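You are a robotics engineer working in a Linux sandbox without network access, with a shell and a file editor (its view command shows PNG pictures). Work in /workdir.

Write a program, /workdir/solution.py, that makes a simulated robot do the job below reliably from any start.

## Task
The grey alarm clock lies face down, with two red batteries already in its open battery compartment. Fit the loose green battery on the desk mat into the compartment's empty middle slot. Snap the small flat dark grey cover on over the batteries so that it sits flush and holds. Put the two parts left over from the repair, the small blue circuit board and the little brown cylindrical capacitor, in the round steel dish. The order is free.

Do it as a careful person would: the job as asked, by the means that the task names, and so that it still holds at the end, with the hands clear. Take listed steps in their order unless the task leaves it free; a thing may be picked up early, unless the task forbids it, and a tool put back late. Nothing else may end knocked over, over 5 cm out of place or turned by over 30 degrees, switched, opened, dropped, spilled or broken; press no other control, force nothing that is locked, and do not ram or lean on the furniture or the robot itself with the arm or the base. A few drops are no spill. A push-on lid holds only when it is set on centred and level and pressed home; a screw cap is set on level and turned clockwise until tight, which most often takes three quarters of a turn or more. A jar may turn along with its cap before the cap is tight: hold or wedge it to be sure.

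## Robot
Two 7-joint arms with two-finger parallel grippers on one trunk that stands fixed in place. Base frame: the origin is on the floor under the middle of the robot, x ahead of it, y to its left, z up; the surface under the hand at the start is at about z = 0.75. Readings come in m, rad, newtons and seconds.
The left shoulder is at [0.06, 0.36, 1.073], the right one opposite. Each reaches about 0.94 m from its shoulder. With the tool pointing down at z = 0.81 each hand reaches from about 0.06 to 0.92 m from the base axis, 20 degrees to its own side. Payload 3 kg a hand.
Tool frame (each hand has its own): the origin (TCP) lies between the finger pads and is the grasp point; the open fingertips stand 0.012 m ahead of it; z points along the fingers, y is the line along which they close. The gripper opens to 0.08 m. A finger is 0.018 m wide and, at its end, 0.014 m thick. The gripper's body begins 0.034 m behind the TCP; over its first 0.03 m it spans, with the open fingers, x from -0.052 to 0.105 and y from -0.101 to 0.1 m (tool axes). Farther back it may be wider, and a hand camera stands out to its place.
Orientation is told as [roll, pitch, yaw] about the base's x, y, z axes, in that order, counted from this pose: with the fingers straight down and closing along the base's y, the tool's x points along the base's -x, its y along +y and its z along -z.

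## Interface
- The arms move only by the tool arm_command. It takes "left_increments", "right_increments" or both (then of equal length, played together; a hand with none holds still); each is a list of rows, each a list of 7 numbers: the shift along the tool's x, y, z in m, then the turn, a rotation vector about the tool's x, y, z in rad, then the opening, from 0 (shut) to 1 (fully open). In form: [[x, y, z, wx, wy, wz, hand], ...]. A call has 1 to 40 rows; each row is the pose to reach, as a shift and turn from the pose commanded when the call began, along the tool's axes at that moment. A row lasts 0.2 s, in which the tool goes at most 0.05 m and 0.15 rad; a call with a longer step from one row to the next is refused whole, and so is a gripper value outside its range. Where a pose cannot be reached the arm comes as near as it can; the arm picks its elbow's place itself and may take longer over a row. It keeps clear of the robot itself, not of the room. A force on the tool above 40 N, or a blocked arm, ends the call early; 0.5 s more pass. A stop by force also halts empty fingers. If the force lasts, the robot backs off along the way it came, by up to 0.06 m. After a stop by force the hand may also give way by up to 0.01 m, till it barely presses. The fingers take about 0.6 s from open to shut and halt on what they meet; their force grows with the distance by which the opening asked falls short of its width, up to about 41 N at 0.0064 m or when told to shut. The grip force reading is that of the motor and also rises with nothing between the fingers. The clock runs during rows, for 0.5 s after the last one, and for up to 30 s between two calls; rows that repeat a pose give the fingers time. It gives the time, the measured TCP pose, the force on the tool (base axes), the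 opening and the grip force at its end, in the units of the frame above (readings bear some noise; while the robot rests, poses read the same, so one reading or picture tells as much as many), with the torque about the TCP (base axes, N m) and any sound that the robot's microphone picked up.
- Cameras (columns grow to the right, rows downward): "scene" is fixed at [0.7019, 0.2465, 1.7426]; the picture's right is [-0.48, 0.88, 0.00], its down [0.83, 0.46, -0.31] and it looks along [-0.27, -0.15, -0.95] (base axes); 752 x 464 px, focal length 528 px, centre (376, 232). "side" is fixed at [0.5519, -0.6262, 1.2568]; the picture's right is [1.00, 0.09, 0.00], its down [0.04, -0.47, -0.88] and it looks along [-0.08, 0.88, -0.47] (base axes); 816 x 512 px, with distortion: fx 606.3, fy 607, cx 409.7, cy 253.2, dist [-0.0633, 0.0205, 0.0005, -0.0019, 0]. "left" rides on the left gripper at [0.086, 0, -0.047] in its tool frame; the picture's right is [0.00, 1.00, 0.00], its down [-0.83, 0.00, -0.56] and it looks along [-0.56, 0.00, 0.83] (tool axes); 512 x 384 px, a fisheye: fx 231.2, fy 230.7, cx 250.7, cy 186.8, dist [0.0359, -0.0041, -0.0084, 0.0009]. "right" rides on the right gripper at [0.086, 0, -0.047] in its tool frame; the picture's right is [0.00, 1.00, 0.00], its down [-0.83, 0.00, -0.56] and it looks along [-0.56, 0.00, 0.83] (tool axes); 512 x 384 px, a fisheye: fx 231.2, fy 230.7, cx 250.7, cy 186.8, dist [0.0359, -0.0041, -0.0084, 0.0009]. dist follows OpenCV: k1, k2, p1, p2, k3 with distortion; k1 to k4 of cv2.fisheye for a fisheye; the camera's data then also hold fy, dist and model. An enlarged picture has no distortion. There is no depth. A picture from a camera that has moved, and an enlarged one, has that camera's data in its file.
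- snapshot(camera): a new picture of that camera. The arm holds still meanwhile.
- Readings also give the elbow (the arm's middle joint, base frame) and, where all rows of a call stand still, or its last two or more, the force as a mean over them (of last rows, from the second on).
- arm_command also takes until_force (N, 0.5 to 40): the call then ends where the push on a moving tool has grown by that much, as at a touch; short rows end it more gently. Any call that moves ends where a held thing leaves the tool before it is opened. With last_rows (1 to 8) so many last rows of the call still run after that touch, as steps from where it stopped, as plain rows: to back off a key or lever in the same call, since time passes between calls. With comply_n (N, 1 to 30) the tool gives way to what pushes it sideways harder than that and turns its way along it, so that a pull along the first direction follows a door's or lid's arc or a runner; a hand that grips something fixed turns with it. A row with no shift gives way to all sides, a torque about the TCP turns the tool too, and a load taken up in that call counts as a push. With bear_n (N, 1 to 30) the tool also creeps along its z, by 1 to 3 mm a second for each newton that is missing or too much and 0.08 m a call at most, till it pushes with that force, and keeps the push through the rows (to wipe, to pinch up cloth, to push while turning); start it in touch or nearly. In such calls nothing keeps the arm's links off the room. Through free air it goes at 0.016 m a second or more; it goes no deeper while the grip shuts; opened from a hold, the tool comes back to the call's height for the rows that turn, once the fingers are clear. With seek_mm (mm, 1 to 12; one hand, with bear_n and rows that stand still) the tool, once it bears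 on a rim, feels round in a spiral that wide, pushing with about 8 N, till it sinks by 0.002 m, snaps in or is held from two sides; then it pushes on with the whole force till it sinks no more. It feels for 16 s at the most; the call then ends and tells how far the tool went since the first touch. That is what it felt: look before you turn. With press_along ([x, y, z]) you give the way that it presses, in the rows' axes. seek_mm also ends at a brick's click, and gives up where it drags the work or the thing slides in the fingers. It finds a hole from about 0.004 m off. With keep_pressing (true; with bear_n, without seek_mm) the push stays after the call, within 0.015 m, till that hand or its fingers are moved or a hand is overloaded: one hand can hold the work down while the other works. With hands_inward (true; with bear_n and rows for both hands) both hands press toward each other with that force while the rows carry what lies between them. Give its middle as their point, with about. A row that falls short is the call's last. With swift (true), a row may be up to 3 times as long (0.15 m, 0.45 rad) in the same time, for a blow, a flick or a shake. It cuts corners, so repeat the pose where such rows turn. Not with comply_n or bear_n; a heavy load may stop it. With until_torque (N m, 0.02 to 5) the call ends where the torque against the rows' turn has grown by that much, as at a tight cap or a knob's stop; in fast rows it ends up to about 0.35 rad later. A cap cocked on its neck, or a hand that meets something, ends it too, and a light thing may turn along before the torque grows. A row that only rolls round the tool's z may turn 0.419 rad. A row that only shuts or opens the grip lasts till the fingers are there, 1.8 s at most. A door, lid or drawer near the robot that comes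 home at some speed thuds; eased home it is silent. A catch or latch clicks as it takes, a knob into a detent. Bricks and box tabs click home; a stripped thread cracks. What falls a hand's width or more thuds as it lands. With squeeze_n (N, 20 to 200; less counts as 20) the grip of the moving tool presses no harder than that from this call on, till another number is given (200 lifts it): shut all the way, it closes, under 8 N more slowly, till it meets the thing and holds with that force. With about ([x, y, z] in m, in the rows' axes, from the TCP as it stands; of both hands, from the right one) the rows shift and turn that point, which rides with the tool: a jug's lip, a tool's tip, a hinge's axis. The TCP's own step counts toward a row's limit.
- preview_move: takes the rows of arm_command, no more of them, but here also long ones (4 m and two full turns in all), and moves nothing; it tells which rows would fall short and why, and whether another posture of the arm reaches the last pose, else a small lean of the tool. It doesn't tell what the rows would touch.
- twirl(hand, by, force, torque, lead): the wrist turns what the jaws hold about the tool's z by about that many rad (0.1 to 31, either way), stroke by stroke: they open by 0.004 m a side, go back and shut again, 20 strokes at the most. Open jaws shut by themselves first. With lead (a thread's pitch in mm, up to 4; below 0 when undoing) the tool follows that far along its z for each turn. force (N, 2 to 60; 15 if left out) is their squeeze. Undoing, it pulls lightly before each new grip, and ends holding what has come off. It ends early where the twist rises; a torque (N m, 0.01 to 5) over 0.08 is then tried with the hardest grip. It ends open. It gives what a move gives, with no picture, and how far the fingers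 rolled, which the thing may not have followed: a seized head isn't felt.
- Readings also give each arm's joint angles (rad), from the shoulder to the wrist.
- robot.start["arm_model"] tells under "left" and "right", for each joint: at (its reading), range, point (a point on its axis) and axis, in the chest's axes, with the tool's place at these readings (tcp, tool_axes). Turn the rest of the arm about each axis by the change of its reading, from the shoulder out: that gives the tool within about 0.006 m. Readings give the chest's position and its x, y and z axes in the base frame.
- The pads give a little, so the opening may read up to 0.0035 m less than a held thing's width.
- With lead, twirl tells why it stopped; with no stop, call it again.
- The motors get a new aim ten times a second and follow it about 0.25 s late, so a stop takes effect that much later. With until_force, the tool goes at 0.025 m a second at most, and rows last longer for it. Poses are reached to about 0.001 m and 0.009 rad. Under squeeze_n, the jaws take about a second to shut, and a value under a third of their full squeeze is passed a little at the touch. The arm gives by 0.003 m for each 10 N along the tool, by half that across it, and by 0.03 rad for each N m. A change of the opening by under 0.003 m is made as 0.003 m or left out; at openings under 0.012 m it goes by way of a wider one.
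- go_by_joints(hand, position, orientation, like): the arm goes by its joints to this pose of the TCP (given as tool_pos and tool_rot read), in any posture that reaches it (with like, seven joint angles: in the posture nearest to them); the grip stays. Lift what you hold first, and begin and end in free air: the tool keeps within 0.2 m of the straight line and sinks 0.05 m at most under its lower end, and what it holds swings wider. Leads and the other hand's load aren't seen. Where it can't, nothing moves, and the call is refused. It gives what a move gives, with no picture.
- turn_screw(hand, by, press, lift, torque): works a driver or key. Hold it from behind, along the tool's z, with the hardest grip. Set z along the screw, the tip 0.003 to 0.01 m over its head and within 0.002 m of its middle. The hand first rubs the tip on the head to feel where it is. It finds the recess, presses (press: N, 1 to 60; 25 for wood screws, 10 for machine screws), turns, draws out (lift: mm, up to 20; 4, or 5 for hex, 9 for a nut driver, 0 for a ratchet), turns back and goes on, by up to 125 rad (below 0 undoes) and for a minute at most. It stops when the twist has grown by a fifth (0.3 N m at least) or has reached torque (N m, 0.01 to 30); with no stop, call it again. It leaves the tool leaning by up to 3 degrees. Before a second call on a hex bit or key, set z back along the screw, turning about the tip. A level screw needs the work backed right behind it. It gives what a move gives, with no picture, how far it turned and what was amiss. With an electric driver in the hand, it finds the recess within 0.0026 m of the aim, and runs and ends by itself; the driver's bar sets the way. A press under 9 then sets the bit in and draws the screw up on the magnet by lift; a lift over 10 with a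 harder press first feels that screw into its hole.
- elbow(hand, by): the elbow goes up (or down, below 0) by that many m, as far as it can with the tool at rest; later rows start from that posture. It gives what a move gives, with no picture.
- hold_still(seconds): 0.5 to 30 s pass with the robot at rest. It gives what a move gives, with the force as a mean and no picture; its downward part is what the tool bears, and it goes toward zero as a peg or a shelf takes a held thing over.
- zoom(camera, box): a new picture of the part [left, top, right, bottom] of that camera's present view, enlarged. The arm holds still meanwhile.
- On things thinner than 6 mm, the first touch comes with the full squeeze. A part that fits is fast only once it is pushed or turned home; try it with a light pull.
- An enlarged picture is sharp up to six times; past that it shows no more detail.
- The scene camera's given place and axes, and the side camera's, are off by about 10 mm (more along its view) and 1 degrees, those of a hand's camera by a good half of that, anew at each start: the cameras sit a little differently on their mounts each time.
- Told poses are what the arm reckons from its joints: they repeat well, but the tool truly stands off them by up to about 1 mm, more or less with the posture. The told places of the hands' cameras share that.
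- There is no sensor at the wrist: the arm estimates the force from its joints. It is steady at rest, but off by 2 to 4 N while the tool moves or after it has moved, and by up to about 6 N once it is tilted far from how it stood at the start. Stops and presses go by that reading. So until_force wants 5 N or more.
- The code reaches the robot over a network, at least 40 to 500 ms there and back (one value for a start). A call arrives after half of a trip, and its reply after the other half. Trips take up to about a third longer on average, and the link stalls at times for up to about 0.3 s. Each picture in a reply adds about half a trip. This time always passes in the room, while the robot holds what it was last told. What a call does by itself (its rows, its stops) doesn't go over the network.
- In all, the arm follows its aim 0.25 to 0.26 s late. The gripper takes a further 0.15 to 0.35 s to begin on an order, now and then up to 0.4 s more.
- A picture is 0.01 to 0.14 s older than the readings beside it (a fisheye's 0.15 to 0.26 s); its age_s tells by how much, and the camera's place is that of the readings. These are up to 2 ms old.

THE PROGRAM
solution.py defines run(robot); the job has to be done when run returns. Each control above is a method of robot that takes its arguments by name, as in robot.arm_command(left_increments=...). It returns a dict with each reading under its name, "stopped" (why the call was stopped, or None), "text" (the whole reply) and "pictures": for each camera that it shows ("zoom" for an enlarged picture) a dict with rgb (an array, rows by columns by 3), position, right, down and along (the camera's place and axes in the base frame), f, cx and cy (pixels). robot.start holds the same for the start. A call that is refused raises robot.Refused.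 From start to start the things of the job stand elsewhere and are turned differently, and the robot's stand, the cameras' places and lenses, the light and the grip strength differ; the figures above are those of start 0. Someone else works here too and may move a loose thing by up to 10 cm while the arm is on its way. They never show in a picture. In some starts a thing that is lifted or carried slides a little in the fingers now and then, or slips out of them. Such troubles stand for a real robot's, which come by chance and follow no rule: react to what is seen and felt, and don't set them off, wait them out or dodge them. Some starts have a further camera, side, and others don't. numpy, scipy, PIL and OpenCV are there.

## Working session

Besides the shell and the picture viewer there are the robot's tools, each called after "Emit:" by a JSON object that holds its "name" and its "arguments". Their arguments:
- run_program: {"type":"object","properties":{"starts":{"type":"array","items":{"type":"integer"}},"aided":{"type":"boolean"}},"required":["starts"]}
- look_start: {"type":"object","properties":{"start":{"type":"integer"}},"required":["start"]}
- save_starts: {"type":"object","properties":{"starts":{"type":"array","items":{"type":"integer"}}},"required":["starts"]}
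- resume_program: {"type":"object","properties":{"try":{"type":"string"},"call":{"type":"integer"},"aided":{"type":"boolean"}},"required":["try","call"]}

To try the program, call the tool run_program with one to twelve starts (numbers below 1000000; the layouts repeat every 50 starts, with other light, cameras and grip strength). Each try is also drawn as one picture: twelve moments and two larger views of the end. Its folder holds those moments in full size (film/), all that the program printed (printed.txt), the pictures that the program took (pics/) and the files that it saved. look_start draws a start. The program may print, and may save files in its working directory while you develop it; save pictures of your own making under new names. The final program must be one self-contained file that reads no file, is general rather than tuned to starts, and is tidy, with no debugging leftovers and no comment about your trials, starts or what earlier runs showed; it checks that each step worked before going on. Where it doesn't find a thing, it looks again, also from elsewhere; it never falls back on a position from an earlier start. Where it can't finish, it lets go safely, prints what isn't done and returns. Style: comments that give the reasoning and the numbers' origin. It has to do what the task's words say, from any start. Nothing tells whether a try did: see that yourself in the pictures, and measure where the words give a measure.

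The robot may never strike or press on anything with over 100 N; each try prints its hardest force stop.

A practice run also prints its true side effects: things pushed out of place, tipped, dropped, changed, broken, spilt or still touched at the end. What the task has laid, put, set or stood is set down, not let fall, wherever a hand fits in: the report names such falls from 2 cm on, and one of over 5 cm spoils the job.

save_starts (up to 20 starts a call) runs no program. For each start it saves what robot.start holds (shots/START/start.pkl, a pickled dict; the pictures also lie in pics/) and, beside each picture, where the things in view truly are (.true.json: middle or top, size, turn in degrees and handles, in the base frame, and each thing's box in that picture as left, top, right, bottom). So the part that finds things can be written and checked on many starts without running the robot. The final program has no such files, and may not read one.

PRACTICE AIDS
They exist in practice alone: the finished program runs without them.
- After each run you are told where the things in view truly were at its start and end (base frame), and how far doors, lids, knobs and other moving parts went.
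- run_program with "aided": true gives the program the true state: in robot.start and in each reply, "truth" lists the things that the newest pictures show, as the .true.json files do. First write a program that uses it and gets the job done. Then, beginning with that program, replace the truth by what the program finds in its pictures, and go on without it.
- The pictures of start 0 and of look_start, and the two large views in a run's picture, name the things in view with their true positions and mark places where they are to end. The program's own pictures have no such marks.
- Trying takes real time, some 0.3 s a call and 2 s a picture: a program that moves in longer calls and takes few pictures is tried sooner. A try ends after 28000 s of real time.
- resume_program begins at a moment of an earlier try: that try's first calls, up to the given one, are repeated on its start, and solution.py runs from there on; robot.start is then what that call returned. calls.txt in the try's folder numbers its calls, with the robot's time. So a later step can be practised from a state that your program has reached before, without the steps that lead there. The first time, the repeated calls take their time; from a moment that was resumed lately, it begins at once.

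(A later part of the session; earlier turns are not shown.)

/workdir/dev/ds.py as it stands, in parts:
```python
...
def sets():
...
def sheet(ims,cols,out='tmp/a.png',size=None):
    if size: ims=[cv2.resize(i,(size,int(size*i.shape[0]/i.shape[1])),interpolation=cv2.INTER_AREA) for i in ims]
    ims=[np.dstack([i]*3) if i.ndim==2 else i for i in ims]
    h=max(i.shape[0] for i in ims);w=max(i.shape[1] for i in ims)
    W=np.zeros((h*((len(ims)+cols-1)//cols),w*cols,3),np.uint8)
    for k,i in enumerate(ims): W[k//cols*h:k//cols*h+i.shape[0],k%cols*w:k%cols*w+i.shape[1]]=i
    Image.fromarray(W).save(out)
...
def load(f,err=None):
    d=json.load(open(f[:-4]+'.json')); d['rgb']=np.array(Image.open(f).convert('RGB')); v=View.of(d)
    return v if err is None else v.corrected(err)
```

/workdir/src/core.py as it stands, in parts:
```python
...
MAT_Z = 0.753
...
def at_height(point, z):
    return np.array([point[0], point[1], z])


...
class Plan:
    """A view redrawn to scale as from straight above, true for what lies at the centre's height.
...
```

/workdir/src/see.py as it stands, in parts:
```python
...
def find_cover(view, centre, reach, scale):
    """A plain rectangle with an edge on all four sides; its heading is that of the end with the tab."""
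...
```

View /workdir/start0/pics/000_scene.png

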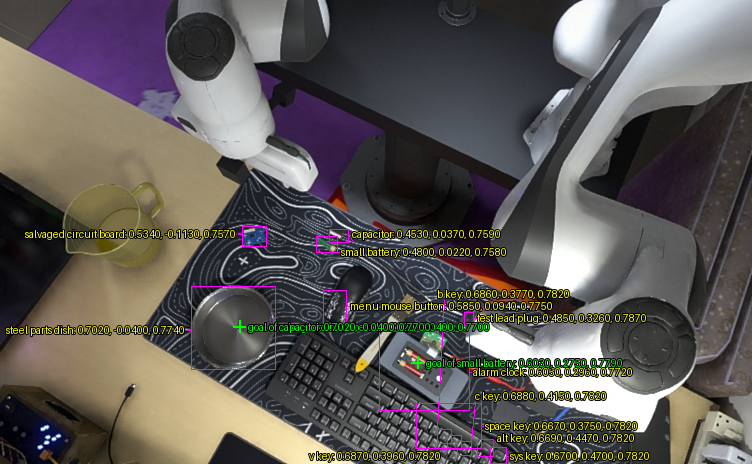

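```bash
cd /workdir; cat > tmp/plotl.py <<'E'
import pickle,numpy as np,cv2
A=pickle.load(open('tmp/alltruth.pkl','rb'))
S=520
def px(p): return (int((0.22-p[1])*S), int((0.86-p[0])*S))
tiles=[]
for s,T in sorted(A.items()):
    im=np.full((250,310,3),255,np.uint8)
    o=np.array(T['centre clock battery slot']['top'][:2])
    def rect(c,L,W,y,col):
        y=np.radians(y);u=np.array([np.cos(y),np.sin(y)]);v=np.array([-u[1],u[0]])
        cv2.fillPoly(im,[np.array([px(np.array(c[:2])+a*L/2*u+b*W/2*v) for a,b in((1,1),(1,-1),(-1,-1),(-1,1))])],col)
    for k,col in(('capacitor',(30,70,140)),('salvaged circuit board',(255,0,0)),('small battery',(0,170,0))):
        t=T[k];rect(t['centre'],*t['size'][:2],t['yaw'],col)
    cv2.circle(im,px(T['steel parts dish']['centre']),int(.075*S),(100,100,100),1)
    rect(o+[-0.056,-0.164],0.124,0.064,0,(0,0,0))
    cv2.circle(im,px(o+[0.05,-0.59]),int(.06*S),(0,200,200),1)
    cv2.circle(im,px([0.06,0.36]),int(.80*S),(0,0,255),1)
    cv2.putText(im,str(s),(3,15),0,0.55,(0,0,0),2); cv2.rectangle(im,(0,0),(309,249),(0,0,0))
    tiles.append(im)
cv2.imwrite('tmp/layouts.png',cv2.resize(np.vstack([np.hstack(tiles[i:i+10]) for i in range(0,50,10)]),None,fx=.64,fy=.64,interpolation=cv2.INTER_AREA))
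for k in('capacitor','salvaged circuit board','small battery','steel parts dish'):
    P=np.array([T[k]['centre'][:2] for T in A.values()]); O=np.array([T['centre clock battery slot']['top'][:2] for T in A.values()])
    print(k,P.min(0),P.max(0),'rel',(P-O).min(0),(P-O).max(0),'L',np.linalg.norm(P-[0.06,0.36],axis=1).max().round(3),'R',np.linalg.norm(P-[0.06,-0.36],axis=1).max().round(3))
E
python3 tmp/plotl.py
```

```text
capacitor [ 0.404 -0.166] [0.647 0.06 ] rel [-0.181 -0.341] [-0.006 -0.215] L 0.738 R 0.689
salvaged circuit board [ 0.376 -0.257] [ 0.616 -0.065] rel [-0.183 -0.432] [-0.033 -0.34 ] L 0.805 R 0.616
small battery [ 0.368 -0.238] [0.607 0.034] rel [-0.186 -0.434] [-0.017 -0.228] L 0.749 R 0.674
steel parts dish [ 0.603 -0.206] [ 0.738 -0.028] rel [ 0.008 -0.403] [ 0.111 -0.303] L 0.851 R 0.739
```

View /workdir/tmp/layouts.png

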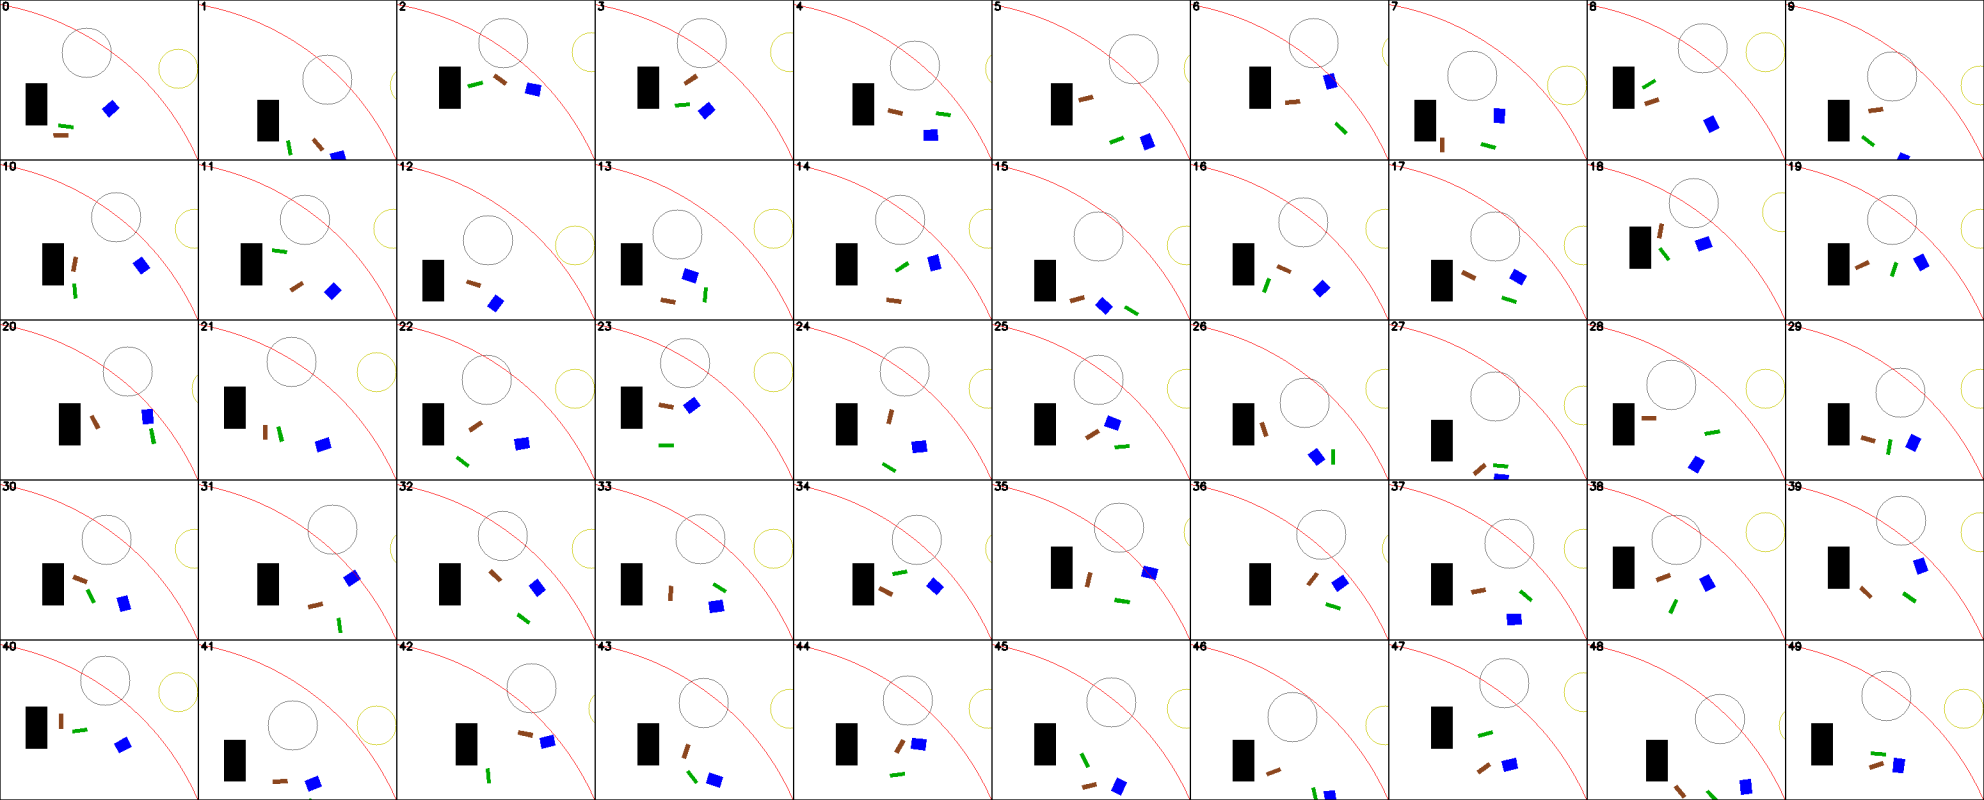

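```bash
cd /workdir; for s in 2 34 49 9; do grep 'pic ' runs/023_start$s/log.txt | grep 'fit_cover\|pic [0-9]* picture<lay' | cut -c1-130; ls runs/023_start$s/pics | tail -3; done; cat dev/mont.py; cat dev/ds.py
```

```text
      [133] pic 39 picture<lay_battery<fit_battery [0.585 0.055 0.864]
      [135] pic 40 picture<lay_battery<fit_battery [0.658 0.299 0.864]
      [187] pic 45 picture<look<close_look<locate<fit_cover [0.65  0.419 0.922]
      [190] pic 46 picture<look<underside<pick<fit_cover [0.65  0.482 0.925]
      [199] pic 47 picture<fit_cover<_run_code [0.649 0.505 0.864]
      [202] pic 48 picture<fit_cover<_run_code [0.661 0.309 0.864]
      [208] pic 49 picture<look<close_look<fit_cover [0.655 0.223 0.943]
      [223] pic 50 picture<look<close_look<fit_cover [0.656 0.223 0.942]
244_zoom.png
260_zoom.json
260_zoom.png
      [174] pic 44 picture<lay_battery<fit_battery [0.546 0.002 0.863]
      [176] pic 45 picture<lay_battery<fit_battery [0.61  0.249 0.864]
      [228] pic 50 picture<look<close_look<locate<fit_cover [0.599 0.365 0.923]
      [231] pic 51 picture<look<underside<pick<fit_cover [0.598 0.307 0.926]
      [241] pic 52 picture<fit_cover<_run_code [0.601 0.456 0.863]
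      [244] pic 53 picture<fit_cover<_run_code [0.611 0.257 0.863]
      [250] pic 54 picture<look<close_look<fit_cover [0.602 0.172 0.942]
      [265] pic 55 picture<look<close_look<fit_cover [0.603 0.172 0.942]
287_zoom.png
303_zoom.json
303_zoom.png
      [135] pic 40 picture<lay_battery<fit_battery [0.523 0.016 0.864]
      [137] pic 41 picture<lay_battery<fit_battery [0.611 0.349 0.862]
      [189] pic 46 picture<look<close_look<locate<fit_cover [0.602 0.471 0.923]
      [192] pic 47 picture<look<underside<pick<fit_cover [0.599 0.535 0.926]
      [201] pic 48 picture<fit_cover<_run_code [0.6   0.556 0.864]
      [204] pic 49 picture<fit_cover<_run_code [0.611 0.364 0.864]
      [210] pic 50 picture<look<close_look<fit_cover [0.605 0.278 0.942]
      [225] pic 51 picture<look<close_look<fit_cover [0.606 0.277 0.943]
245_zoom.png
261_zoom.json
261_zoom.png
      [147] pic 50 picture<lay_battery<fit_battery [ 0.39  -0.088  0.864]
      [149] pic 51 picture<lay_battery<fit_battery [0.562 0.298 0.863]
      [221] pic 57 picture<look<close_look<locate<fit_cover [0.552 0.419 0.924]
      [224] pic 58 picture<look<underside<pick<fit_cover [0.552 0.483 0.926]
      [233] pic 59 picture<fit_cover<_run_code [0.552 0.505 0.863]
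      [237] pic 60 picture<look<close_look<locate<fit_cover [0.56  0.222 0.923]
      [240] pic 61 picture<look<leads<locate<fit_cover [0.56  0.222 1.053]
      [242] pic 62 picture<look<close_look<locate<fit_cover [0.56  0.224 0.923]
      [245] pic 63 picture<look<survey<leads<locate<fit_cover [0.578 0.421 1.133]
      [247] pic 64 picture<look<survey<leads<locate<fit_cover [0.578 0.17  1.134]
      [249] pic 65 picture<look<survey<leads<locate<fit_cover [ 0.497 -0.099  1.132]
      [251] pic 66 picture<look<close_look<locate<fit_cover [0.559 0.223 0.923]
      [254] pic 67 picture<look<underside<pick<fit_cover [0.555 0.159 0.925]
      [281] pic 68 picture<look<close_look<locate<fit_cover [0.561 0.223 0.924]
      [284] pic 69 picture<look<leads<locate<fit_cover [0.561 0.226 1.054]
      [286] pic 70 picture<look<close_look<locate<fit_cover [0.562 0.224 0.923]
      [289] pic 71 picture<look<survey<leads<locate<fit_cover [0.578 0.419 1.134]
      [291] pic 72 picture<look<survey<leads<locate<fit_cover [0.578 0.17  1.133]
      [293] pic 73 picture<look<survey<leads<locate<fit_cover [ 0.498 -0.099  1.134]
      [295] pic 74 picture<look<close_look<locate<fit_cover [0.561 0.223 0.922]
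      [298] pic 75 picture<look<close_look<locate<fit_cover [0.746 0.242 0.923]
      [300] pic 76 picture<look<close_look<locate<fit_cover [0.78  0.275 0.923]
      [302] pic 77 picture<look<close_look<locate<fit_cover [0.776 0.289 0.923]
      [306] pic 78 picture<look<survey<leads<locate<fit_cover [0.651 0.352 1.133]
      [308] pic 79 picture<look<survey<leads<locate<fit_cover [0.651 0.101 1.134]
      [310] pic 80 picture<look<survey<leads<locate<fit_cover [ 0.573 -0.17   1.133]
      [312] pic 81 picture<look<close_look<locate<fit_cover [0.562 0.225 0.922]
      [314] pic 82 picture<look<close_look<locate<fit_cover [0.564 0.228 0.923]
      [318] pic 83 picture<look<survey<leads<locate<fit_cover [0.508 0.488 1.133]
      [320] pic 84 picture<look<survey<leads<locate<fit_cover [0.509 0.238 1.132]
      [322] pic 85 picture<look<survey<leads<locate<fit_cover [ 0.43  -0.032  1.133]
      [324] pic 86 picture<look<close_look<locate<fit_cover [0.562 0.221 0.923]
365_zoom.png
367_zoom.json
367_zoom.png
import sys
from PIL import Image, ImageDraw
out,cols,size=sys.argv[1],int(sys.argv[2]),int(sys.argv[3]); fs=sys.argv[4:]
ims=[Image.open(f).convert('RGB') for f in fs]
ims=[i.resize((size,int(i.height*size/i.width)),Image.LANCZOS) for i in ims]
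h=max(i.height for i in ims)
W=Image.new('RGB',(cols*size,h*((len(ims)+cols-1)//cols)))
for k,(i,f) in enumerate(zip(ims,fs)):
    ImageDraw.Draw(i).text((3,3),f[-40:].replace('runs/','').replace('pics/','').replace('.png',''),fill='yellow')
    W.paste(i,((k%cols)*size,(k//cols)*h))
W.save(out)
import sys,glob,pickle,time,os
exec(open('src/core.py').read())
exec(open('src/see.py').read())
from PIL import Image
np.set_printoptions(suppress=True,precision=4,linewidth=200)
def sets():
    for f in sorted(glob.glob('runs/*/data.pkl')):
        D,T=pickle.load(open(f,'rb')); name=f.split('/')[1]
        V=[(tag,side,View(**v),t) for tag,side,v,t in D]
        cf=f'tmp/cal_{name}.pkl'
        if os.path.exists(cf): E=pickle.load(open(cf,'rb'))
        else:
            E={}
            spot=at_height(np.mean([T[n]['centre'] for n in('small battery','capacitor','salvaged circuit board')],0),MAT_Z)
            for s in('left','right'):
                t=time.time(); E[s]=mount_error([v for tag,side,v,_ in V if tag=='cal' and side==s],spot); print(name,s,E[s]*1000,time.time()-t)
            pickle.dump(E,open(cf,'wb'))
        yield name,[(tag,side,v if tag=='survey' else v.corrected(E[side][:6]),t) for tag,side,v,t in V],T
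def sheet(ims,cols,out='tmp/a.png',size=None):
    if size: ims=[cv2.resize(i,(size,int(size*i.shape[0]/i.shape[1])),interpolation=cv2.INTER_AREA) for i in ims]
    ims=[np.dstack([i]*3) if i.ndim==2 else i for i in ims]
    h=max(i.shape[0] for i in ims);w=max(i.shape[1] for i in ims)
    W=np.zeros((h*((len(ims)+cols-1)//cols),w*cols,3),np.uint8)
    for k,i in enumerate(ims): W[k//cols*h:k//cols*h+i.shape[0],k%cols*w:k%cols*w+i.shape[1]]=i
    Image.fromarray(W).save(out)
import json
def load(f,err=None):
    d=json.load(open(f[:-4]+'.json')); d['rgb']=np.array(Image.open(f).convert('RGB')); v=View.of(d)
    return v if err is None else v.corrected(err)
```

```bash
cd /workdir; z(){ ls runs/023_start$1/pics/*_zoom.png | sed -n "$2p"; }; python3 dev/mont.py tmp/a.png 4 480 $(z 2 39) $(z 2 40) $(z 9 50) $(z 9 51) $(z 2 47) $(z 2 48) $(z 2 49) $(z 2 50) $(z 34 53) $(z 34 54) $(z 49 50) $(z 9 60)
```

```text
(no output)
```

View /workdir/tmp/a.png

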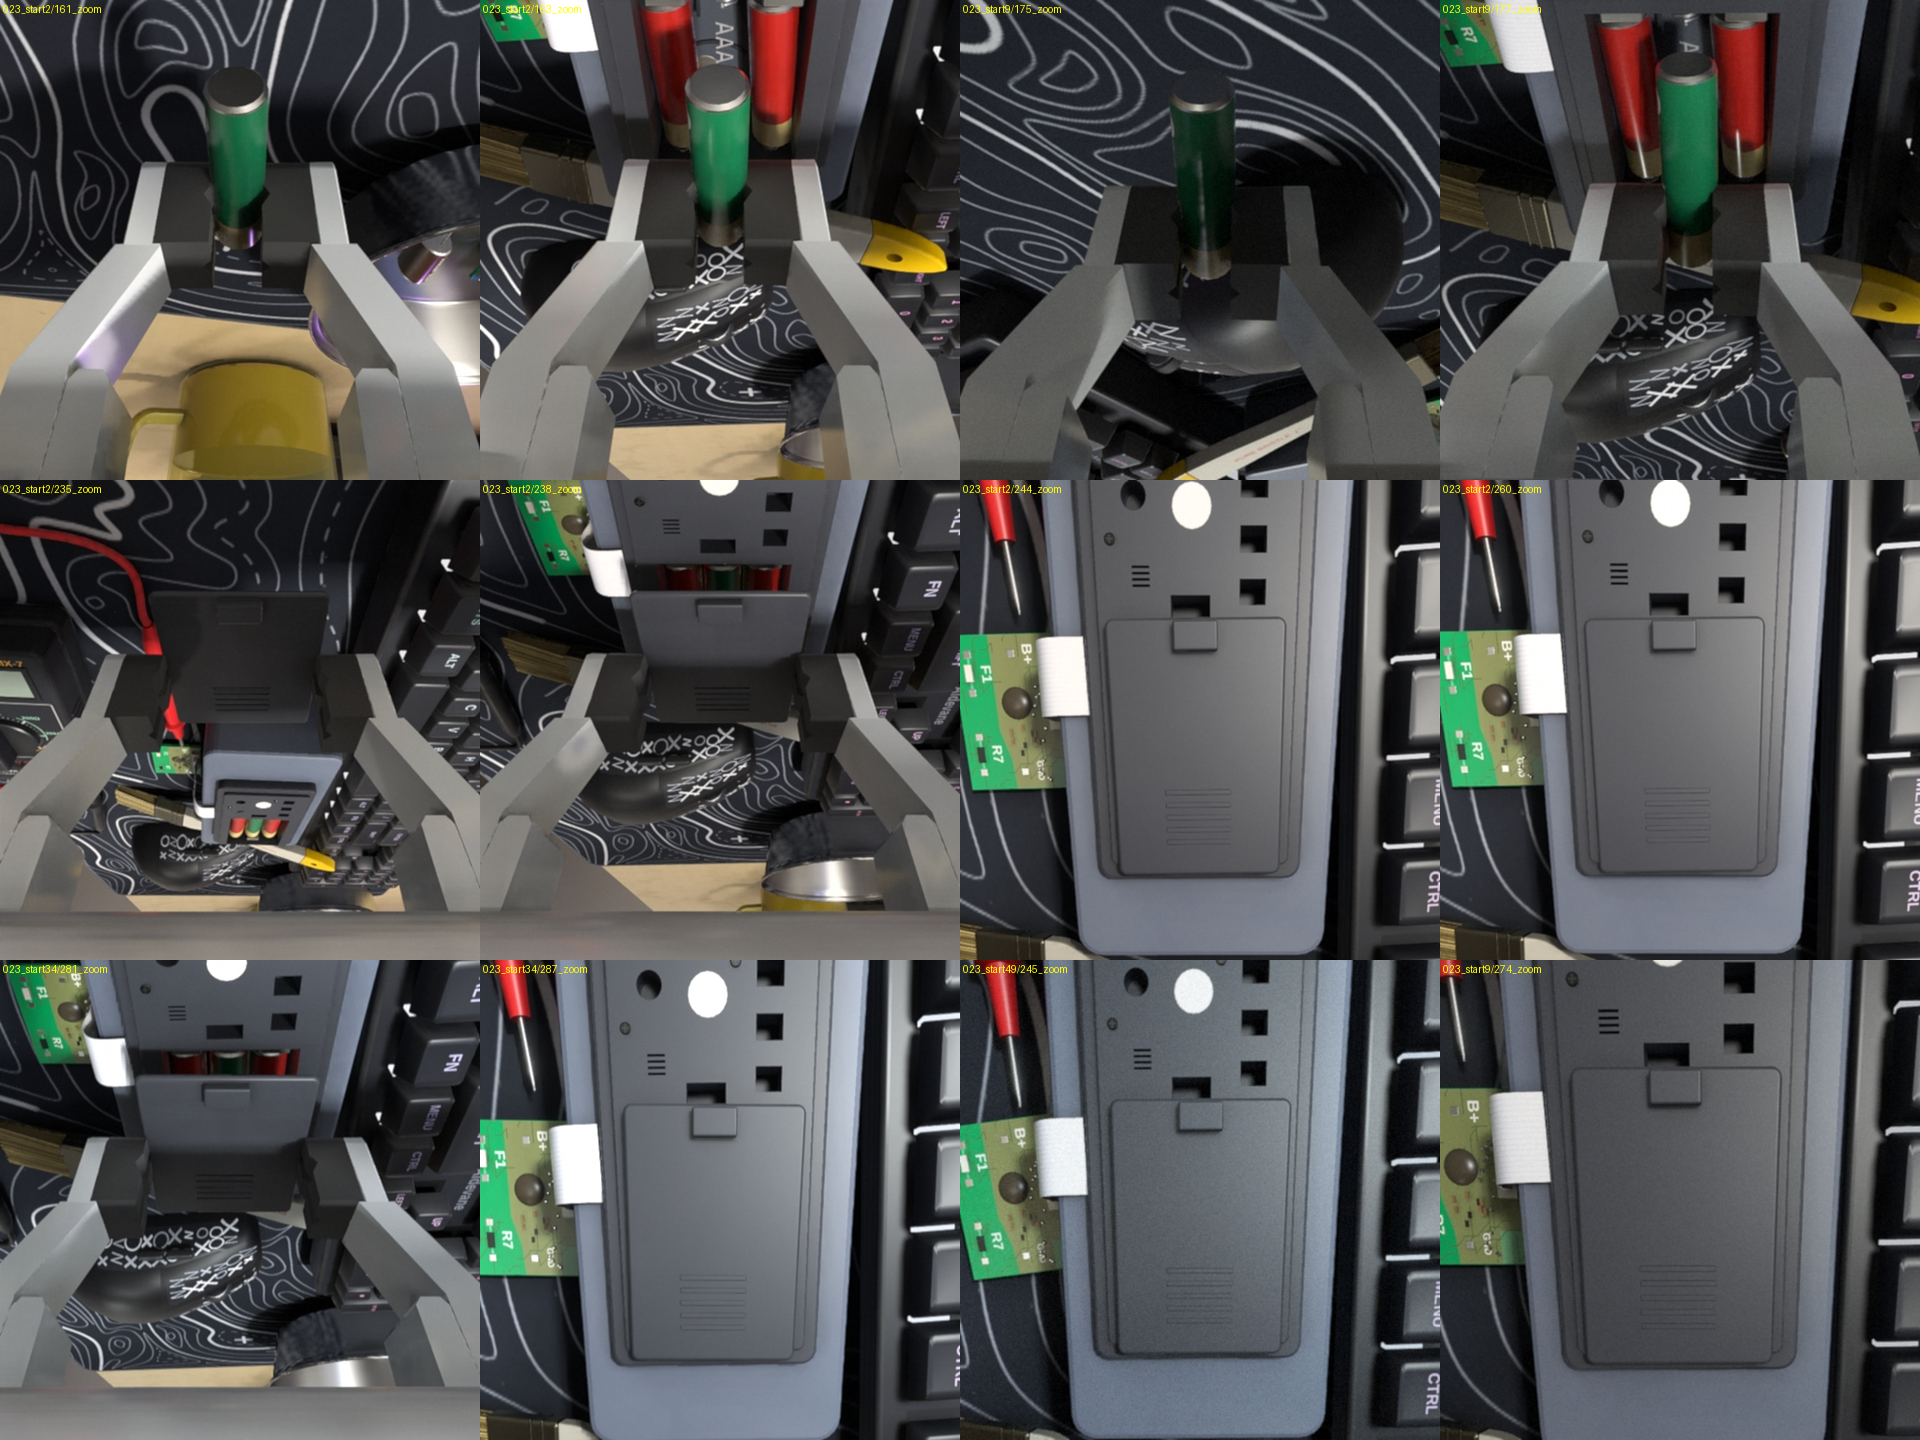

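```bash
cd /workdir; for d in 021_start0 021_start1 021_start2 023_start0 023_start2 023_start9 023_start34 023_start49; do echo == $d; grep -a 'held \|SLID\|JUMP\|left the tool' runs/$d/log.txt | awk '{k=$3$4; if ($3=="held" && k==last) next; last=k; print}' | cut -c1-170 | head -24; done
```

```text
== 021_start0
== 021_start1
== 021_start2
== 023_start0
    [34] t48.7 JUMP cap [0.479, 0.046, 0.759] -117.0 0 [0.753, 0.765] from [0.453, 0.037, 0.759] pick<put_in_dish
    [52] t78.6 held cap [  2.2   8.9  13.8 -89.4   0.    0.1  24.1] [0.478, 0.047, 0.759] [0.753, 0.765] pick<put_in_dish
    [59] t90.9 SLID cap [ 1.4  9.  15.5 89.9 16.  15.8 24.1] [0.741, -0.091, 0.918] [0.91, 0.926] look<close_look<locate<put_in_dish
    [61] t92.7 SLID cap [  1.8   9.   15.5 -89.8   1.    0.   24.1] [0.688, -0.042, 0.8] [0.794, 0.807] settle<put_in_dish
    [62] t93.5 held cap [  1.6   8.9  15.  -89.3   0.   -0.1  24.1] [0.688, -0.042, 0.802] [0.796, 0.808] settle<put_in_dish
    [122] t192.8 JUMP pcb [0.544, -0.104, 0.757] 132.0 0 [0.753, 0.761] from [0.534, -0.113, 0.757] pick<put_in_dish
    [140] t215.6 held pcb [ 0.5  0.1  8.2  0.2  0.   0.2 30.9] [0.544, -0.105, 0.757] [0.753, 0.761] pick<put_in_dish
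    [147] t228.1 SLID pcb [ 0.7 -0.2 12.8  0.4 15.  16.3 30.9] [0.735, -0.095, 0.921] [0.912, 0.93] look<close_look<locate<put_in_dish
    [149] t229.9 held pcb [ 0.8 -0.4 12.3 -0.4  1.  -0.1 30.9] [0.72, -0.037, 0.803] [0.799, 0.807] settle<put_in_dish
    [153] t236.9 JUMP pcb [0.733, -0.036, 0.771] 96.0 0 [0.767, 0.775] from [0.72, -0.036, 0.778] rise<look<close_look<locate<put_in_dish
    [153] ODD rise<look<close_look<locate<put_in_dish ['heard: thud', 'stopped in row 2 (right hand): the held thing left the tool; the commanded pose is now the measured
[153] SETBACK the circuit board is not in the dish : stopped in row 2 (right hand): the held thing left the tool; the commanded pose is now the measured one
    [198] t305.8 held bat [-10.    0.3  11.9  -0.    0.   -0.2   9. ] [0.483, 0.022, 0.758] [0.753, 0.763] pick<lay_battery<fit_battery
    [241] t370.6 SLID bat [-9.8  0.3  9.   0.2  3.   0.1  9. ] [0.593, 0.251, 0.806] [0.8, 0.812] lay_battery<fit_battery
    [242] t371.7 held bat [-9.3 -0.3  8.9 -0.5  3.   0.1  9. ] [0.603, 0.273, 0.806] [0.8, 0.812] lay_battery<fit_battery
    [325] t503.8 held cov [-0.1  0.2 10.3 -0.5  0.  -0.3 39.3] [0.6, 0.469, 0.755] [0.753, 0.757] pick<fit_cover
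== 023_start2
    [34] t52.8 held cap [ 0.8  0.2 11.7 87.9  0.   0.1 42.2] [0.627, -0.085, 0.759] [0.753, 0.765] pick<put_in_dish
    [36] t55.2 JUMP cap [0.621, -0.082, 0.759] 41.0 143 [0.751, 0.768] from [0.627, -0.085, 0.804] settle<put_in_dish
    [36] ODD settle<put_in_dish ['stopped in row 3 (right hand): the held thing left the tool; the commanded pose is now the measured one']
[36] SETBACK the capacitor is not in the dish : stopped in row 3 (right hand): the held thing left the tool; the commanded pose is now the measured one
    [53] t79.7 held cap [  8.    1.2  12.3  -0.1 135.    0.   11.2] [0.621, -0.079, 0.759] [0.751, 0.768] pick<put_in_dish
    [55] t84.5 SLID cap [  9.8   0.5  12.6  -0.1 135.   -0.1  11.2] [0.703, -0.093, 0.804] [0.796, 0.813] settle<put_in_dish
    [56] t85.4 held cap [  9.   -0.4  12.4   0.7 135.   -0.1  11.2] [0.701, -0.095, 0.803] [0.795, 0.812] settle<put_in_dish
    [80] t127.5 held pcb [-1.2  0.4  8.7 -0.4  0.   0.3 31. ] [0.591, -0.19, 0.757] [0.753, 0.761] pick<put_in_dish
    [83] t134.5 SLID pcb [ 0.6 -0.1  9.  -0.2  0.   0.1 31. ] [0.748, -0.099, 0.808] [0.804, 0.812] settle<put_in_dish
    [84] t135.5 held pcb [ 0.4  0.   9.   0.1  0.   0.  31. ] [0.748, -0.099, 0.808] [0.804, 0.812] settle<put_in_dish
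    [131] t214.3 held bat [10.3 -0.2  7.5 -0.2  0.  -0.1  9.2] [0.605, -0.017, 0.758] [0.753, 0.763] pick<lay_battery<fit_battery
    [197] t328.6 held cov [ 0.3 -0.1 10.3  0.   0.   0.1 39.3] [0.649, 0.42, 0.755] [0.753, 0.757] pick<fit_cover
== 023_start9
    [34] t46.1 held cap [-0.9  0.1 12.5 -0.1  0.  -0.4 11.2] [0.528, -0.052, 0.759] [0.753, 0.765] pick<put_in_dish
    [36] t49.0 JUMP cap [0.539, -0.061, 0.759] -105.0 0 [0.753, 0.765] from [0.528, -0.052, 0.803] settle<put_in_dish
    [36] ODD settle<put_in_dish ['stopped in row 5 (right hand): the held thing left the tool; the commanded pose is now the measured one']
[36] SETBACK the capacitor is not in the dish : stopped in row 5 (right hand): the held thing left the tool; the commanded pose is now the measured one
    [51] t73.0 JUMP cap [0.581, -0.056, 0.759] -125.0 0 [0.753, 0.765] from [0.539, -0.061, 0.759] pick<put_in_dish
    [96] t138.8 held pcb [-0.  -0.3  8.6 -0.1  0.   0.1 31. ] [0.376, -0.131, 0.757] [0.753, 0.761] pick<put_in_dish
    [98] t142.9 SLID pcb [ 0.2  0.4 11.7 -0.1  0.  -0.4 31. ] [0.648, -0.098, 0.805] [0.801, 0.809] settle<put_in_dish
    [99] t143.8 held pcb [-0.4 -0.5 11.5  0.3  0.   0.1 31. ] [0.647, -0.099, 0.804] [0.8, 0.808] settle<put_in_dish
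    [145] t220.8 held bat [10.8  0.5  7.6  0.1  0.  -0.3  9.4] [0.436, -0.028, 0.758] [0.753, 0.763] pick<lay_battery<fit_battery
    [148] t226.8 SLID bat [11.3 -0.6 11.6 -0.1 10.   0.1  9. ] [0.553, 0.224, 0.804] [0.795, 0.812] lay_battery<fit_battery
    [150] t228.3 held bat [ 11.2  -0.8  12.    0.2  30.  -20.1   9. ] [0.552, 0.22, 0.807] [0.791, 0.822] settle<lay_battery<fit_battery
    [231] t363.1 held cov [ 0.9 -0.1 10.6  0.3  0.   0.  39.2] [0.551, 0.42, 0.755] [0.753, 0.757] pick<fit_cover
    [234] t366.8 JUMP cov [0.559, 0.224, 0.795] -93.0 0 [0.793, 0.797] from [0.551, 0.42, 0.805] settle<fit_cover
    [234] ODD settle<fit_cover ['stopped in row 7 (left hand): the held thing left the tool; the commanded pose is now the measured one']
[234] SETBACK the cover is not on : stopped in row 7 (left hand): the held thing left the tool; the commanded pose is now the measured one
== 023_start34
    [34] t43.1 held cap [ 8.1 -0.1 12.9  0.1  0.  -0.3 11.2] [0.525, -0.057, 0.759] [0.753, 0.765] pick<put_in_dish
    [43] t61.2 SLID cap [ 8.4  0.2 14.5  0.2  0.  -0.4 11.2] [0.654, -0.145, 0.801] [0.795, 0.807] settle<put_in_dish
    [44] t61.9 held cap [ 9.4 -0.2 14.8  0.1  1.   0.2 11.2] [0.653, -0.143, 0.801] [0.795, 0.808] settle<put_in_dish
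    [103] t161.3 held pcb [ 0.7 -0.6  8.6  0.3  0.   0.1 30.9] [0.539, -0.205, 0.757] [0.753, 0.761] pick<put_in_dish
    [153] t242.1 held bat [ 0.6  0.2  7.5 -0.2  0.   0.1  9.2] [0.58, -0.099, 0.758] [0.753, 0.763] pick<lay_battery<fit_battery
    [239] t377.8 held cov [-0.4  0.4 10.6  0.5  0.   0.  39.4] [0.601, 0.37, 0.755] [0.753, 0.757] pick<fit_cover
== 023_start49
    [35] t48.0 held cap [ 3.2 -0.5 12.6  0.   0.   0.2 11.1] [0.482, -0.054, 0.759] [0.753, 0.765] pick<put_in_dish
    [58] t84.8 JUMP pcb [0.534, -0.112, 0.757] -9.0 0 [0.753, 0.761] from [0.483, -0.12, 0.757] settle<pick<put_in_dish
    [59] t85.6 JUMP pcb [0.575, -0.105, 0.757] -11.0 0 [0.753, 0.761] from [0.534, -0.112, 0.757] settle<pick<put_in_dish
    [83] t120.2 held pcb [ 0.9  0.1  8.4 -0.4  0.   0.2 31.1] [0.575, -0.106, 0.757] [0.753, 0.761] pick<put_in_dish
    [133] t199.8 held bat [11.6  0.5  7.5 -0.5  0.   0.1  9.2] [0.518, -0.059, 0.758] [0.753, 0.763] pick<lay_battery<fit_battery
    [199] t306.0 held cov [-0.  -0.  10.5  0.   0.   0.1 39.3] [0.6, 0.47, 0.755] [0.753, 0.757] pick<fit_covergrep: runs/021_start0/log.txt: No such file or directory
grep: runs/021_start1/log.txt: No such file or directory
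grep: runs/021_start2/log.txt: No such file or directory
```

```bash
cd /workdir; cat dev/ev.py; cat > tmp/c1.py <<'E'
exec(open('dev/ds.py').read())
ims=[]
for name,V,T in sets():
    for tag,side,v,t in V:
        if 'cov' in tag:
            c=next(find_cover(v,at_height(T['battery cover']['centre'],MAT_Z),0.03,0.0002),None)
            print(name,tag,c, T['battery cover'])
            if c: ims.append(Plan(v,at_height(c.pos,MAT_Z+0.004),0.032,0.0001,c.yaw).rgb)
            break
g=[cv2.normalize(np.clip(i.mean(2),0,np.percentile(i[200:440,60:580].mean(2),99.9)*1.2),None,0,255,cv2.NORM_MINMAX).astype(np.uint8) for i in ims]
sheet(g[:5]+[np.mean(g,0).astype(np.uint8)],3)
np.save('tmp/covmean.npy',np.array(g))
E
python3 tmp/c1.py | cut -c1-260
```

```text
exec(open('dev/ds.py').read())
def tp(T,n):
    t=T[n]; p=np.array(t.get('centre',t.get('top'))); y=rad(t['yaw'])
    if n=='capacitor': p=p+0.009*heading(y)
    if n=='battery cover' or 'slot' in n: y+=np.pi
    return p,y
def show(tag,F,v,c,reach,scale,T,n,per=2*np.pi):
    t0=time.time(); res=sorted(F(v,np.array(c),reach,scale),key=lambda t:-t.score); p,y=tp(T,n)
    s=' | '.join('%.1f %.1f %.1fd z%.1f s%.2f'%((r.pos-p)@heading(y)*1000,(r.pos-p)@heading(y+np.pi/2)*1000,np.degrees(wrap(r.yaw-y,0,per)),(r.pos-p)[2]*1000,r.score) for r in res)
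    return s
N=dict(cap=(find_capacitor,'capacitor',np.pi),pcb=(find_board,'salvaged circuit board',np.pi),bat=(find_battery,'small battery',2*np.pi),dish=(find_dish,'steel parts dish',1e-9),slot=(find_compartment,'centre clock battery slot',2*np.pi),cov=(find_cover,'battery cover',2*np.pi))
close=dict(cap=[9],pcb=[10],bat=[11,19],dish=[12],slot=[20,21,22],cov=[23,24,25])
S=list(sets())
for k in sys.argv[1:] or N:
    F,n,per=N[k]; print('==',k); t0=time.time()
    for name,V,T in S:
        out=[]
        for i,c in enumerate([(0.58,0.45),(0.58,0.15),(0.58,-0.13)]): out.append(show(k,F,V[i][2],[*c,MAT_Z],0.25,0.0008,V[i][3] if n in V[i][3] else T,n,per))
        out.append('CLOSE')
        for i in close[k]: out.append(show(k,F,V[i][2],at_height(tp(V[i][3],n)[0],MAT_Z)+[0.004,-0.003,0],0.06,0.0002,V[i][3],n,per))
        print(name[9:],out)
    print(time.time()-t0)
019_start1 cover Thing(pos=array([0.55  , 0.3687, 0.7541]), yaw=np.float64(1.5707963267948966), score=0.5940816402435303) {'name': 'battery cover', 'centre': [0.55, 0.37, 0.755], 'size': [0.057, 0.04, 0.004], 'yaw': -90.0, 'tilt': 0, 'foot_top_z': [0.753, 0.75
019_start2 cover Thing(pos=array([0.65  , 0.4193, 0.7523]), yaw=np.float64(1.5707963267948966), score=0.4788896441459656) {'name': 'battery cover', 'centre': [0.65, 0.42, 0.755], 'size': [0.057, 0.04, 0.004], 'yaw': -90.0, 'tilt': 0, 'foot_top_z': [0.753, 0.75
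020_start53 cover Thing(pos=array([0.6495, 0.4186, 0.7521]), yaw=np.float64(1.5620696805349248), score=0.5726103782653809) {'name': 'battery cover', 'centre': [0.65, 0.42, 0.755], 'size': [0.057, 0.04, 0.004], 'yaw': -90.0, 'tilt': 0, 'foot_top_z': [0.753, 0.7
020_start54 cover Thing(pos=array([0.6   , 0.3702, 0.7522]), yaw=np.float64(1.5707963267948966), score=0.5063790082931519) {'name': 'battery cover', 'centre': [0.6, 0.37, 0.755], 'size': [0.057, 0.04, 0.004], 'yaw': -90.0, 'tilt': 0, 'foot_top_z': [0.753, 0.75
020_start55 cover Thing(pos=array([0.6002, 0.3702, 0.7521]), yaw=np.float64(1.562069680534925), score=0.4119389057159424) {'name': 'battery cover', 'centre': [0.6, 0.37, 0.755], 'size': [0.057, 0.04, 0.004], 'yaw': -90.0, 'tilt': 0, 'foot_top_z': [0.753, 0.757
020_start56 cover Thing(pos=array([0.6498, 0.3693, 0.754 ]), yaw=np.float64(1.5707963267948966), score=0.593704104423523) {'name': 'battery cover', 'centre': [0.65, 0.37, 0.755], 'size': [0.057, 0.04, 0.004], 'yaw': -90.0, 'tilt': 0, 'foot_top_z': [0.753, 0.75
020_start57 cover Thing(pos=array([0.5489, 0.4702, 0.754 ]), yaw=np.float64(1.5707963267948966), score=0.6464954614639282) {'name': 'battery cover', 'centre': [0.55, 0.47, 0.755], 'size': [0.057, 0.04, 0.004], 'yaw': -90.0, 'tilt': 0, 'foot_top_z': [0.753, 0.7
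020_start58 cover Thing(pos=array([0.6495, 0.47  , 0.754 ]), yaw=np.float64(1.5707963267948966), score=0.6065456867218018) {'name': 'battery cover', 'centre': [0.65, 0.47, 0.755], 'size': [0.057, 0.04, 0.004], 'yaw': -90.0, 'tilt': 0, 'foot_top_z': [0.753, 0.7
020_start59 cover Thing(pos=array([0.5503, 0.4198, 0.7519]), yaw=np.float64(1.5707963267948966), score=0.4430959224700928) {'name': 'battery cover', 'centre': [0.55, 0.42, 0.755], 'size': [0.057, 0.04, 0.004], 'yaw': -90.0, 'tilt': 0, 'foot_top_z': [0.753, 0.7
020_start60 cover Thing(pos=array([0.5999, 0.4203, 0.7523]), yaw=np.float64(1.5707963267948966), score=0.5040741562843323) {'name': 'battery cover', 'centre': [0.6, 0.42, 0.755], 'size': [0.057, 0.04, 0.004], 'yaw': -90.0, 'tilt': 0, 'foot_top_z': [0.753, 0.75
```

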